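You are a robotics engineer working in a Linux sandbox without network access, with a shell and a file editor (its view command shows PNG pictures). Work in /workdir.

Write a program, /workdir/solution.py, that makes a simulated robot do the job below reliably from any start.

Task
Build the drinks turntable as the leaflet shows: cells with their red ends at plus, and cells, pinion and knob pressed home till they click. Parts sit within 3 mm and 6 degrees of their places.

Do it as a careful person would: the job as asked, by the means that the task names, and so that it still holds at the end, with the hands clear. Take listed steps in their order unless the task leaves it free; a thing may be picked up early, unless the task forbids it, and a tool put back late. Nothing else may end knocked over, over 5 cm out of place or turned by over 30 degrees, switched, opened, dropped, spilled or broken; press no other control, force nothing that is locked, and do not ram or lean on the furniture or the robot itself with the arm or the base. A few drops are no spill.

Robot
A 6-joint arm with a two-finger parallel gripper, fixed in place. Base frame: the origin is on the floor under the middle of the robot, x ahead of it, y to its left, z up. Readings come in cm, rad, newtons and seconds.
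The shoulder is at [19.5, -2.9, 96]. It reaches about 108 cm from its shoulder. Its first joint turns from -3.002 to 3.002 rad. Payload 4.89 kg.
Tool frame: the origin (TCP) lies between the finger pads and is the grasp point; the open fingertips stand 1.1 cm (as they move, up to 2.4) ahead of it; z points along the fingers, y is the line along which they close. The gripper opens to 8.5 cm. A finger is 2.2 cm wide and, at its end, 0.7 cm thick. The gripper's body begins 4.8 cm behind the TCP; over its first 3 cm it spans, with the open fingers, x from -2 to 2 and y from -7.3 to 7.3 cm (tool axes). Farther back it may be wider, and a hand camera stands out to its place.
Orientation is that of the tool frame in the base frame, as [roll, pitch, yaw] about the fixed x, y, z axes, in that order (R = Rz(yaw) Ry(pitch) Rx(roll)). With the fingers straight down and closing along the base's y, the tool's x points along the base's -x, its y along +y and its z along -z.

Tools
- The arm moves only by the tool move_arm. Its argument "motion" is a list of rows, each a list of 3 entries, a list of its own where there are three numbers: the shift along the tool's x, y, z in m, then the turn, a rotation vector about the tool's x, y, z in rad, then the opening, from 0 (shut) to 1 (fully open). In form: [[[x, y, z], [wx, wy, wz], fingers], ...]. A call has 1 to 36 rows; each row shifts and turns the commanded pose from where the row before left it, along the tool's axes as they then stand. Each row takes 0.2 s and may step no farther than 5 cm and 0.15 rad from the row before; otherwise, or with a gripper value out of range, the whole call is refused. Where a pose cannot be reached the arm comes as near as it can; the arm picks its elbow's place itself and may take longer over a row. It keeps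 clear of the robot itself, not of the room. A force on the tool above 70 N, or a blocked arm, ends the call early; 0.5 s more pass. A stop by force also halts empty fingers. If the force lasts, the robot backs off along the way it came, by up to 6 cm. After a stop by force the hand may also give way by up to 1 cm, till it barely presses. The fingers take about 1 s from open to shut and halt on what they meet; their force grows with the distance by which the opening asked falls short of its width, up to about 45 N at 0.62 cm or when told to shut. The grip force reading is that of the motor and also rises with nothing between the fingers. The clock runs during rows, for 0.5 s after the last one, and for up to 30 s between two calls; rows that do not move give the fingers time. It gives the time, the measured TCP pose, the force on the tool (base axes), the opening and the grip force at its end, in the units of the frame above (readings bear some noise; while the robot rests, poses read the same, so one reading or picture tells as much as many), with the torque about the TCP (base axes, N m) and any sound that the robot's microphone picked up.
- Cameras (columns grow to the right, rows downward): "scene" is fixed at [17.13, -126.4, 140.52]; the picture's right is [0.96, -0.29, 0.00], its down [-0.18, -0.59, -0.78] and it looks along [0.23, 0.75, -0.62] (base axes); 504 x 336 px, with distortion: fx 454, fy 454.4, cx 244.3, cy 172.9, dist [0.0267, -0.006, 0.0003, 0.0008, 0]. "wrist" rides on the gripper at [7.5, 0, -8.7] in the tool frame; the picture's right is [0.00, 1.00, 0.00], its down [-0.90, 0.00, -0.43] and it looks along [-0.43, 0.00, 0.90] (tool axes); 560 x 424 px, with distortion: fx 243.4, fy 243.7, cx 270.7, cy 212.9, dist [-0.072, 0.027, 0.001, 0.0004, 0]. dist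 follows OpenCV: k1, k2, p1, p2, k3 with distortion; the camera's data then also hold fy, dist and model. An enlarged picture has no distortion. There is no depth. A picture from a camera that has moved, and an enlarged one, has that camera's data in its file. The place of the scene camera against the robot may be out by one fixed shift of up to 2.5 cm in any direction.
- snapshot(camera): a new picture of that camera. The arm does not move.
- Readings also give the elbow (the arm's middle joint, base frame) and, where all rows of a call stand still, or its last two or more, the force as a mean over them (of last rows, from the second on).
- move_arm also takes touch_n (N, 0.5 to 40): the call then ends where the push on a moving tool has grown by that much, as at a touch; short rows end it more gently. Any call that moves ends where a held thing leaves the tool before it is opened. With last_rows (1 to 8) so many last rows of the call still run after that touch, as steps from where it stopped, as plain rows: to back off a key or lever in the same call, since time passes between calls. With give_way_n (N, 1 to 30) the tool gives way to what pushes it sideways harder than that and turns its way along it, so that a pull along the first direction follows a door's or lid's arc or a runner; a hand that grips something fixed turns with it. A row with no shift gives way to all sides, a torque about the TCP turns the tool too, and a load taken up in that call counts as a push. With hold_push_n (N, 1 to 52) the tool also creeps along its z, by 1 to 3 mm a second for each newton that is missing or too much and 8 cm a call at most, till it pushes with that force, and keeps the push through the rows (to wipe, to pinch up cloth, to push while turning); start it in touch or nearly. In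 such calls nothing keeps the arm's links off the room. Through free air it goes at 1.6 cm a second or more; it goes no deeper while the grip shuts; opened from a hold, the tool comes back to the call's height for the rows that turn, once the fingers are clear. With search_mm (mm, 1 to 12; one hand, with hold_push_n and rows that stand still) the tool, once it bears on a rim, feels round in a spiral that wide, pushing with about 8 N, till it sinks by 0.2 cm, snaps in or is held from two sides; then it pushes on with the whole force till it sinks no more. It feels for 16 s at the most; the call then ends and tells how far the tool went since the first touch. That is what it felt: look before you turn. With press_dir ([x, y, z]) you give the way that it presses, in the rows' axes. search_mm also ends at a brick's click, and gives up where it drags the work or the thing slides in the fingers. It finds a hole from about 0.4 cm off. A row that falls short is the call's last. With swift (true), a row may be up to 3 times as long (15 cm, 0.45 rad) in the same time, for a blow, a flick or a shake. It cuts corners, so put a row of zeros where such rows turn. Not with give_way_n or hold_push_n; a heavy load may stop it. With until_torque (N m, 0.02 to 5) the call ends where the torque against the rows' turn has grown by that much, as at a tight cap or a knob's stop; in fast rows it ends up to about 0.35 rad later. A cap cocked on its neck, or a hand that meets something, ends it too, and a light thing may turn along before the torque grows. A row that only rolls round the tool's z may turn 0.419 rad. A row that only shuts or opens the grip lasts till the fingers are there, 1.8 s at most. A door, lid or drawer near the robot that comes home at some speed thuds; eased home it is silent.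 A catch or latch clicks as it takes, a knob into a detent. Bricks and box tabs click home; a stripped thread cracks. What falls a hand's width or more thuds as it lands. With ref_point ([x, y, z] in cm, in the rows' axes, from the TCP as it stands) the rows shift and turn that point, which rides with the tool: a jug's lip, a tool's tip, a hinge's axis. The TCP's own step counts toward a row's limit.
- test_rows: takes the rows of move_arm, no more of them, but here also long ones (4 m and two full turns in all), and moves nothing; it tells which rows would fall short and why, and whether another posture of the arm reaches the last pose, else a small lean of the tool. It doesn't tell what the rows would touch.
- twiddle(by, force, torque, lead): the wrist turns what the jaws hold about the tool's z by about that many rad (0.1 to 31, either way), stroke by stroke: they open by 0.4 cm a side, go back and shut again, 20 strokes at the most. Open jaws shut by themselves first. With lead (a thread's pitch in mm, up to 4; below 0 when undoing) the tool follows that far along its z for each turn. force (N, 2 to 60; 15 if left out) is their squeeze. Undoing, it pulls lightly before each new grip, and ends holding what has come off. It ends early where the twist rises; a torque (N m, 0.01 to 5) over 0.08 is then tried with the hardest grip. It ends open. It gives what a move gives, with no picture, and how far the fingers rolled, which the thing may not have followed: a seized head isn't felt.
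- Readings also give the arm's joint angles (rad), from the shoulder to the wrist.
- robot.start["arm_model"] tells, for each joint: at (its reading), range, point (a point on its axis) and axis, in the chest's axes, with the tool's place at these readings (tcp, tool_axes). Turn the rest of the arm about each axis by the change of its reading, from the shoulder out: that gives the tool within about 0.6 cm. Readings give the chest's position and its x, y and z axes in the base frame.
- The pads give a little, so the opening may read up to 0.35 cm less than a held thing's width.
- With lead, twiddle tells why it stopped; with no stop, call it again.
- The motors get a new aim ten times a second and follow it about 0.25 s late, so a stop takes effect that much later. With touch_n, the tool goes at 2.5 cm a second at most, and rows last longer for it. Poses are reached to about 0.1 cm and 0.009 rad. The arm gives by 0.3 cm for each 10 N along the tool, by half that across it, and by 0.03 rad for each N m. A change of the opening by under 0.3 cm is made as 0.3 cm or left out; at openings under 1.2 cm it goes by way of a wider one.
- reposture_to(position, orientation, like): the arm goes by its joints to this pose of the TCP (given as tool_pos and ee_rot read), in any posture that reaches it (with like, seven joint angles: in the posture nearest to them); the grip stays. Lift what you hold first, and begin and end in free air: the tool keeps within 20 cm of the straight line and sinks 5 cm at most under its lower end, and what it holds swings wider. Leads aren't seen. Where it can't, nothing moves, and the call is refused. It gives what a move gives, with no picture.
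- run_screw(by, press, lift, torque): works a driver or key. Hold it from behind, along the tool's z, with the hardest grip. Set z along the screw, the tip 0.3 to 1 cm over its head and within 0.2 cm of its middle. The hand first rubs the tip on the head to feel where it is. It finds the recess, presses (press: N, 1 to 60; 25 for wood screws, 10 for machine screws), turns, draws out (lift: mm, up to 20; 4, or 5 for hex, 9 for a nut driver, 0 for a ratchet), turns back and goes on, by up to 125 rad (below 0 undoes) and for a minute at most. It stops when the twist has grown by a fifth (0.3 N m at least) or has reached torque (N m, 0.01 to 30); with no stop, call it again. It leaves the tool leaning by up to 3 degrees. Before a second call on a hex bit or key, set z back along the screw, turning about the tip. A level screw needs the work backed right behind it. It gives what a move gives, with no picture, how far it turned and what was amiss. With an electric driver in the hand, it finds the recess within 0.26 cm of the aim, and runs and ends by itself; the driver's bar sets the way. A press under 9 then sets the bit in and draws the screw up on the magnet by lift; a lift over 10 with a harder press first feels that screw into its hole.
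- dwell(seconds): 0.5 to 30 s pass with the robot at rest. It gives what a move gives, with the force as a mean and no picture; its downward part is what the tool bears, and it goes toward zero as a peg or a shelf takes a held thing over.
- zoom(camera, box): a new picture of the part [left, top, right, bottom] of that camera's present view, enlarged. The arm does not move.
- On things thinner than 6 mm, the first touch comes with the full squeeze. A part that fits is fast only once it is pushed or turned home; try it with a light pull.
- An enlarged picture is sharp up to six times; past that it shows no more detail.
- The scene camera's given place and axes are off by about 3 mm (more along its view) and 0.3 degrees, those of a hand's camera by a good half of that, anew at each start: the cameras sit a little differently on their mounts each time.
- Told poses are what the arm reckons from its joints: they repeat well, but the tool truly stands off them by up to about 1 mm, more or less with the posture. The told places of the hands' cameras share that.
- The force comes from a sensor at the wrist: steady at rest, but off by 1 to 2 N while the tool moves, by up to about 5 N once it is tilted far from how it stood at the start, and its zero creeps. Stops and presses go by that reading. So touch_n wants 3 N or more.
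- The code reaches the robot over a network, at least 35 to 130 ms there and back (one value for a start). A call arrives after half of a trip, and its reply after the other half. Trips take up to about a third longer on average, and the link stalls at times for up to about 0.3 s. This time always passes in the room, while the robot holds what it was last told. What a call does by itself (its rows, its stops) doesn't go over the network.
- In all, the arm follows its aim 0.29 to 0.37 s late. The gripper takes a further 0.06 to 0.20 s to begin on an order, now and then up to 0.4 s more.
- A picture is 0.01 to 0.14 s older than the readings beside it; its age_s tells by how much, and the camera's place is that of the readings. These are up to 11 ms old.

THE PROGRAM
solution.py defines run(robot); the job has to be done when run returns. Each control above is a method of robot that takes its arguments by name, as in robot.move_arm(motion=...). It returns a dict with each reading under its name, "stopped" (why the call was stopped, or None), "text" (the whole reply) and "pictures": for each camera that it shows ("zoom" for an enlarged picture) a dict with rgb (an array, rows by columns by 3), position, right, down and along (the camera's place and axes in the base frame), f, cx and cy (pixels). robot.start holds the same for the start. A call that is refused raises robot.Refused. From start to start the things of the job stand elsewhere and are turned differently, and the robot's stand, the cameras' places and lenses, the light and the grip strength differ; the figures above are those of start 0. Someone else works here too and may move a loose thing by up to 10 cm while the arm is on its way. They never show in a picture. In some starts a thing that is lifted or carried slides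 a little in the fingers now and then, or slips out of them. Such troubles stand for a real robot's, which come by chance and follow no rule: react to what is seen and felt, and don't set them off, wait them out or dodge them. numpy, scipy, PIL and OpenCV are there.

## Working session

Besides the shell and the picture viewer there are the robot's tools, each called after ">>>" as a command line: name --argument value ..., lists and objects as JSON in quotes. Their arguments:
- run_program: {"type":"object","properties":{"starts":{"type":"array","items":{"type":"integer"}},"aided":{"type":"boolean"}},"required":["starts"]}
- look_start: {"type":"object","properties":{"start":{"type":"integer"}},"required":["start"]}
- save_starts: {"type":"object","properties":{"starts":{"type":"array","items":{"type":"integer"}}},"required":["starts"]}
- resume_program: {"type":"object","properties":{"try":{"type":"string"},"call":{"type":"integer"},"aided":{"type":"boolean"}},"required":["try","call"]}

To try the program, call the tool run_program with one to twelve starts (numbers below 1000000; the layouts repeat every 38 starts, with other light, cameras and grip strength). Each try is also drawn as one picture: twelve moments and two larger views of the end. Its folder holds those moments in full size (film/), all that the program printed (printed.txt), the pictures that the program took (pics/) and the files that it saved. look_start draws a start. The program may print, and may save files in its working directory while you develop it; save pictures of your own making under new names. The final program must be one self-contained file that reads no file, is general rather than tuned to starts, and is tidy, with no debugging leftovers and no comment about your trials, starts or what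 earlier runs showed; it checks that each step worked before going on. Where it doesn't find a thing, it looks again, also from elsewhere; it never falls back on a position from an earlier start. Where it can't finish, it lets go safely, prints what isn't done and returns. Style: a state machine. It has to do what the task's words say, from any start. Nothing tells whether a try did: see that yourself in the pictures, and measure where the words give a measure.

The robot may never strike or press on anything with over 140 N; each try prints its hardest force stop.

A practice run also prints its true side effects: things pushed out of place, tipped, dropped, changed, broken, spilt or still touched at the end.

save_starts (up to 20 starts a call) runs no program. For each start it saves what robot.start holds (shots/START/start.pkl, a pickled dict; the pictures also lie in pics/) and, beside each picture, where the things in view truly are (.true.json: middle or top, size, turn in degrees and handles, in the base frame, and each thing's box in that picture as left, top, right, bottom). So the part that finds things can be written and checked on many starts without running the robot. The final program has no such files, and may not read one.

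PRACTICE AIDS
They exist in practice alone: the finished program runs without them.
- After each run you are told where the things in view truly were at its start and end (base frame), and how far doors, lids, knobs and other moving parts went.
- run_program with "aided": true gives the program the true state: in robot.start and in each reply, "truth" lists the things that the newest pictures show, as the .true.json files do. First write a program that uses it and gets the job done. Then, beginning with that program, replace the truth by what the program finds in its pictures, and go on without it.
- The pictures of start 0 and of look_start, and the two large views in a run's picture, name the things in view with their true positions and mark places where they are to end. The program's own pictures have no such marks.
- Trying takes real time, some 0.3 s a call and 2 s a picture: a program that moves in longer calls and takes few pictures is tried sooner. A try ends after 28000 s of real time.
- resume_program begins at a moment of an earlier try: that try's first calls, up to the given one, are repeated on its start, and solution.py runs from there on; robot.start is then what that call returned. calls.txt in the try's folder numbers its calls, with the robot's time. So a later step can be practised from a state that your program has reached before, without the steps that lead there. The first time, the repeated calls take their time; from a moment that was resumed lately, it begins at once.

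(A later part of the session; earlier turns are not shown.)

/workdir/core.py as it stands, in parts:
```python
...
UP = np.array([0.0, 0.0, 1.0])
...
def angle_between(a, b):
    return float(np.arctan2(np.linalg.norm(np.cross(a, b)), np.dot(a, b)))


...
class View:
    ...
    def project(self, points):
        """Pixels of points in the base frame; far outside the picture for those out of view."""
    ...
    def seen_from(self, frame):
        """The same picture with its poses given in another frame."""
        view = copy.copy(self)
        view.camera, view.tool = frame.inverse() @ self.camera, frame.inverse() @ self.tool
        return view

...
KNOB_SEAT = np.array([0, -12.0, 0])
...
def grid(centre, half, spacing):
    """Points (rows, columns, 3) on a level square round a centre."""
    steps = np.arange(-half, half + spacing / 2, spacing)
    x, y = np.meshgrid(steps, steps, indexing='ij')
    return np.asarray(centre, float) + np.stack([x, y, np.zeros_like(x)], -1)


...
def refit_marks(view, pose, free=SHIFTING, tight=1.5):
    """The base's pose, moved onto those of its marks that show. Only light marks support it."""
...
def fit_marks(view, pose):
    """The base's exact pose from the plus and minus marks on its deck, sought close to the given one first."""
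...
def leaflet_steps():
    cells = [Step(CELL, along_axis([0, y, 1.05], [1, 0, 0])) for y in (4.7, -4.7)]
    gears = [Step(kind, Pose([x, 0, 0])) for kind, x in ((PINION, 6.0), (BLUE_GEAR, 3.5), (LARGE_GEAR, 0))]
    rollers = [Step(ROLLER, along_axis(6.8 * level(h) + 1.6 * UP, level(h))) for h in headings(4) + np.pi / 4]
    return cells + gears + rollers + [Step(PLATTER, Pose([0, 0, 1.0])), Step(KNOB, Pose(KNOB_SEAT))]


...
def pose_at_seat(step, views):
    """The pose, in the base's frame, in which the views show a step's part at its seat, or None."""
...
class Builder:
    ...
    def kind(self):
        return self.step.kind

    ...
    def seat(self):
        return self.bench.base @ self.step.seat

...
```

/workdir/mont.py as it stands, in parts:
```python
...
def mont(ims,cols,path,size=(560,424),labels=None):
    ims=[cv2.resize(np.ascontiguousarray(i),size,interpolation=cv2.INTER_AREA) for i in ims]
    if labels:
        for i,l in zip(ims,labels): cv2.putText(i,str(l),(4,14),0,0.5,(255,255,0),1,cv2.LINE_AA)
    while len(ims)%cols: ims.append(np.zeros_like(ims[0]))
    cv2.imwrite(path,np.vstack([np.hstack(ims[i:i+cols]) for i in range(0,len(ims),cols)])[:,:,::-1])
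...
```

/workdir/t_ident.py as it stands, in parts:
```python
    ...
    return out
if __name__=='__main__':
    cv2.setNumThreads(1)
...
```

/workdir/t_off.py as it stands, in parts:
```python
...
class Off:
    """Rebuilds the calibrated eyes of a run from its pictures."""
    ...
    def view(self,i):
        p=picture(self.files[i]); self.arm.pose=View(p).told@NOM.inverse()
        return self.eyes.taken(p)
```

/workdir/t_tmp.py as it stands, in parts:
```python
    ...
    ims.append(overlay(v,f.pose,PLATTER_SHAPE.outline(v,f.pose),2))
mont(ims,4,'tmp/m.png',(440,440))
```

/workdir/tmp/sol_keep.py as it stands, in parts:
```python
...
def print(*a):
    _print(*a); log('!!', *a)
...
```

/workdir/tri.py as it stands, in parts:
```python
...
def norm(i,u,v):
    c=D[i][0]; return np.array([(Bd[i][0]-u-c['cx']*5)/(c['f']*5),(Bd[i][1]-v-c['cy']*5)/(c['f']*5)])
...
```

```bash
cd /workdir && md5sum solution.py solution_048.py && cat > t_verify.py <<'P'
from t_off import *
import core; core.log=core.keep=lambda *a:None
from multiprocessing import Pool
T={129:([46.8,-53.1],-91,[49.3,-53.0],[37.4,-52.9]),130:([43.6,-63.1],-97,[46.2,-63.4],[34.3,-61.9]),131:([66.3,54.6],-2,[66.3,57.1],[65.9,45.2]),
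132:([43.5,-69.8],-99,[46.1,-70.2],[34.2,-68.4]),133:([45.4,-63.3],-92,[48.0,-63.5],[36.0,-62.9]),134:([57.5,-58.6],-88,[60.1,-58.6],[48.1,-58.9]),
135:([45.0,65.0],9,[44.7,67.6],[46.5,55.7]),136:([43.9,-64.5],-90,[46.4,-64.5],[34.5,-64.5]),137:([59.8,55.5],-1,[59.9,58.0],[59.7,46.1]),
138:([46.5,-60.2],-88,[49.0,-60.2],[37.1,-60.4]),139:([65.3,57.4],-5,[65.5,60.0],[64.5,48.1]),140:([46.9,-66.4],-90,[49.5,-66.4],[37.5,-66.4])}
def one(s):
    m,yaw,pl,kn=T[s]; o=Off(f'048_start{s}',m+[76.4],yaw)
    z=''.join('z' if f.endswith('zoom') else 'w' for f in o.files)
    e=z.rindex('z'*20)+20; b=e-20
    o.arm.opening=8.5
    v0=o.view(b); base=fit_marks(v0,o.base).pose; base2=refit_marks(o.view(b+10),base).pose
    res=[]
    for k,st in enumerate(leaflet_steps()[:9]):
        p=pose_at_seat(st,[o.view(b+1+k).seen_from(base),o.view(b+11+k).seen_from(base2)]); mid=st.kind.shape.middle
        res.append((np.nan,np.nan) if p is None else (np.linalg.norm(p(mid)-st.seat(mid)),np.degrees(angle_between(p.axis,st.seat.axis))))
    res=np.array(res)
    g=grid([0,0,0],9.5,0.045)[:, ::-1].transpose(1,0,2)+0.8*UP
    u=v0.project(base(g)).astype(np.float32); deck=cv2.remap(v0.rgb,u[...,0],u[...,1],cv2.INTER_LINEAR)
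    cv2.putText(deck,str(s),(4,22),0,0.7,(0,255,0),2)
    line='%d deck parts: worst %.1f mm, %.1f deg; platter %.1f mm, knob %.1f mm (true end)'%(s,10*res[:,0].max(),res[:,1].max(),
        10*np.linalg.norm(np.array(pl)-o.true.p[:2]),10*np.linalg.norm(np.array(kn)-o.true(KNOB_SEAT)[:2]))
    return line,deck
if __name__=='__main__':
    cv2.setNumThreads(1)
    with Pool(2) as p: R=p.map(one,T)
    for l,_ in R: print(l)
    mont([d for _,d in R],4,'tmp/m.png',(420,420))
P
python3 t_verify.py; ls runs/048_start129/film
```

```text
58d074614aa8f3141c157ec5c2663b48  solution.py
58d074614aa8f3141c157ec5c2663b48  solution_048.py
129 deck parts: worst 0.7 mm, 1.0 deg; platter 1.8 mm, knob 0.4 mm (true end)
130 deck parts: worst 0.9 mm, 1.7 deg; platter 0.3 mm, knob 0.6 mm (true end)
131 deck parts: worst 1.0 mm, 1.0 deg; platter 1.3 mm, knob 0.7 mm (true end)
132 deck parts: worst 1.0 mm, 0.9 deg; platter 0.3 mm, knob 0.7 mm (true end)
133 deck parts: worst 0.8 mm, 1.7 deg; platter 1.1 mm, knob 0.7 mm (true end)
134 deck parts: worst 0.8 mm, 0.5 deg; platter 0.9 mm, knob 0.3 mm (true end)
135 deck parts: worst 0.7 mm, 0.5 deg; platter 1.1 mm, knob 0.3 mm (true end)
136 deck parts: worst 1.5 mm, 1.6 deg; platter 1.0 mm, knob 0.0 mm (true end)
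137 deck parts: worst 0.8 mm, 0.8 deg; platter 1.1 mm, knob 0.6 mm (true end)
138 deck parts: worst 1.6 mm, 1.3 deg; platter 1.3 mm, knob 1.3 mm (true end)
139 deck parts: worst 1.0 mm, 2.1 deg; platter 0.3 mm, knob 0.7 mm (true end)
140 deck parts: worst 0.8 mm, 1.2 deg; platter 0.0 mm, knob 0.0 mm (true end)
00_0s.png
01_21s.png
02_72s.png
03_111s.png
04_156s.png
05_195s.png
06_272s.png
07_336s.png
08_463s.png
09_575s.png
10_751s.png
11_796s.png
```

View /workdir/tmp/m.png

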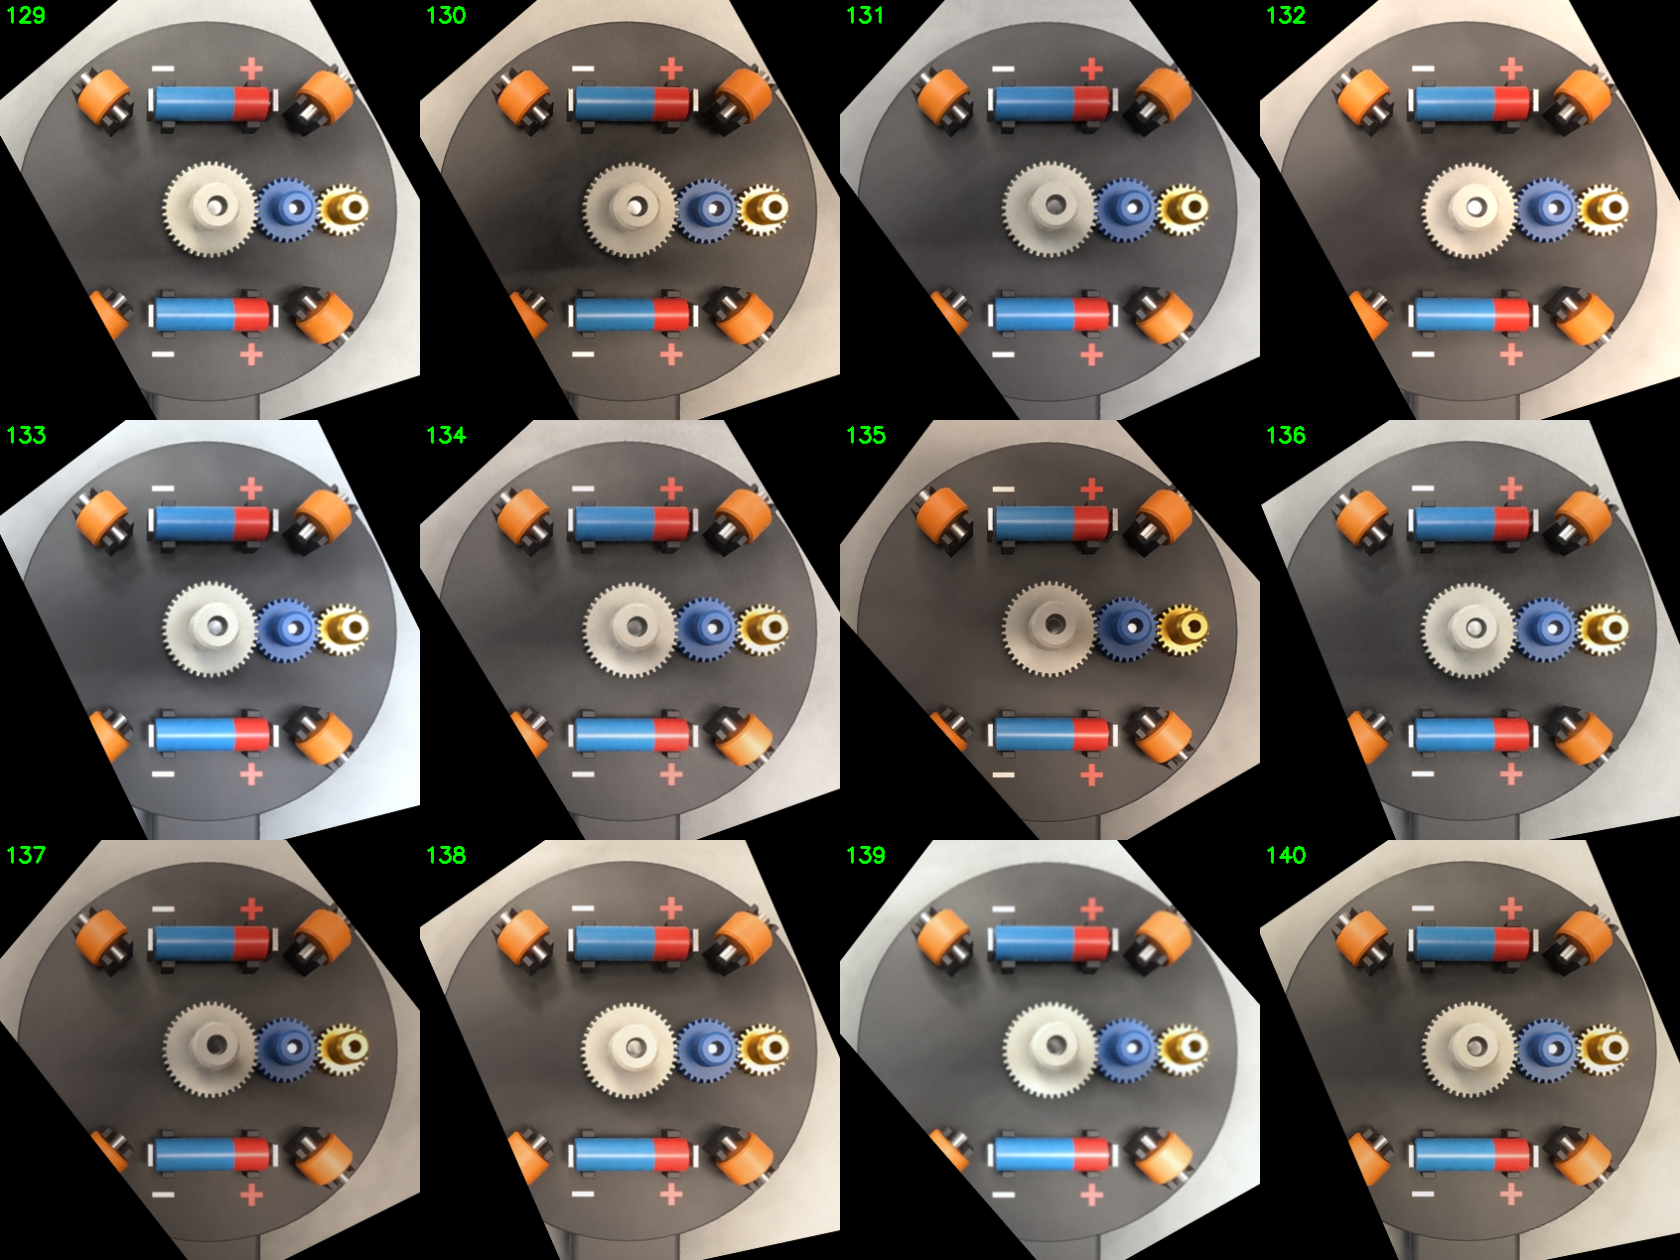

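```bash
cd /workdir && md5sum solution.py solution_048.py && wc -l solution.py && python3 -m py_compile solution.py && echo compiled && grep -nE "open\(|truth|pickle|imwrite|\.save\(|np\.load" solution.py | head; ls -d runs/048_* ; ls runs/048_start129* ; ls runs/048_start129*/film
```

```text
58d074614aa8f3141c157ec5c2663b48  solution.py
58d074614aa8f3141c157ec5c2663b48  solution_048.py
2535 solution.py
compiled
runs/048_start129
runs/048_start130
runs/048_start131
runs/048_start132
runs/048_start133
runs/048_start134
runs/048_start135
runs/048_start136
runs/048_start137
runs/048_start138
runs/048_start139
runs/048_start140
calls.txt
film
film.png
pics
printed.txt
solution.py
00_0s.png
01_21s.png
02_72s.png
03_111s.png
04_156s.png
05_195s.png
06_272s.png
07_336s.png
08_463s.png
09_575s.png
10_751s.png
11_796s.png
```

View /workdir/runs/048_start132/film.png

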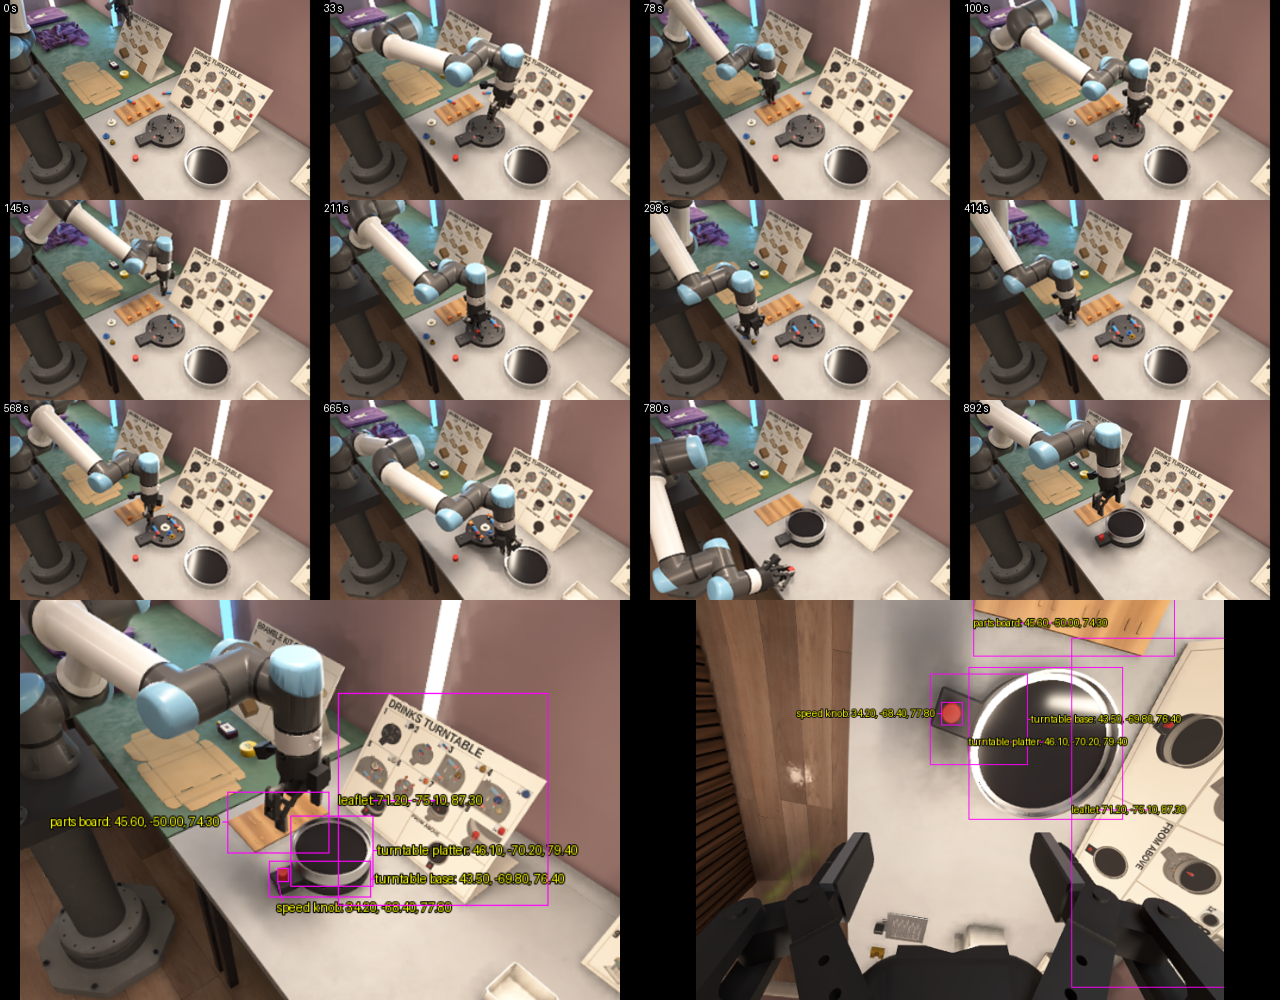

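```bash
cd /workdir && for d in runs/048_start*; do echo "== $d: $(cmp -s $d/solution.py solution.py && echo same || echo DIFFERENT)"; tail -n 2 $d/printed.txt; done
```

```text
== runs/048_start129: same
large gear: it no longer lies where it was seen
The turntable is built.
== runs/048_start130: same
The turntable is built.
== runs/048_start131: same
The turntable is built.
== runs/048_start132: same
knob: it has to be laid down anew
The turntable is built.
== runs/048_start133: same
The turntable is built.
== runs/048_start134: same
knob: it no longer lies where it was seen
The turntable is built.
== runs/048_start135: same
knob: it no longer lies where it was seen
The turntable is built.
== runs/048_start136: same
knob: it no longer lies where it was seen
The turntable is built.
== runs/048_start137: same
The turntable is built.
== runs/048_start138: same
cell: it has to be laid down anew
The turntable is built.
== runs/048_start139: same
platter: it no longer lies where it was seen
The turntable is built.
== runs/048_start140: same
The turntable is built.
```

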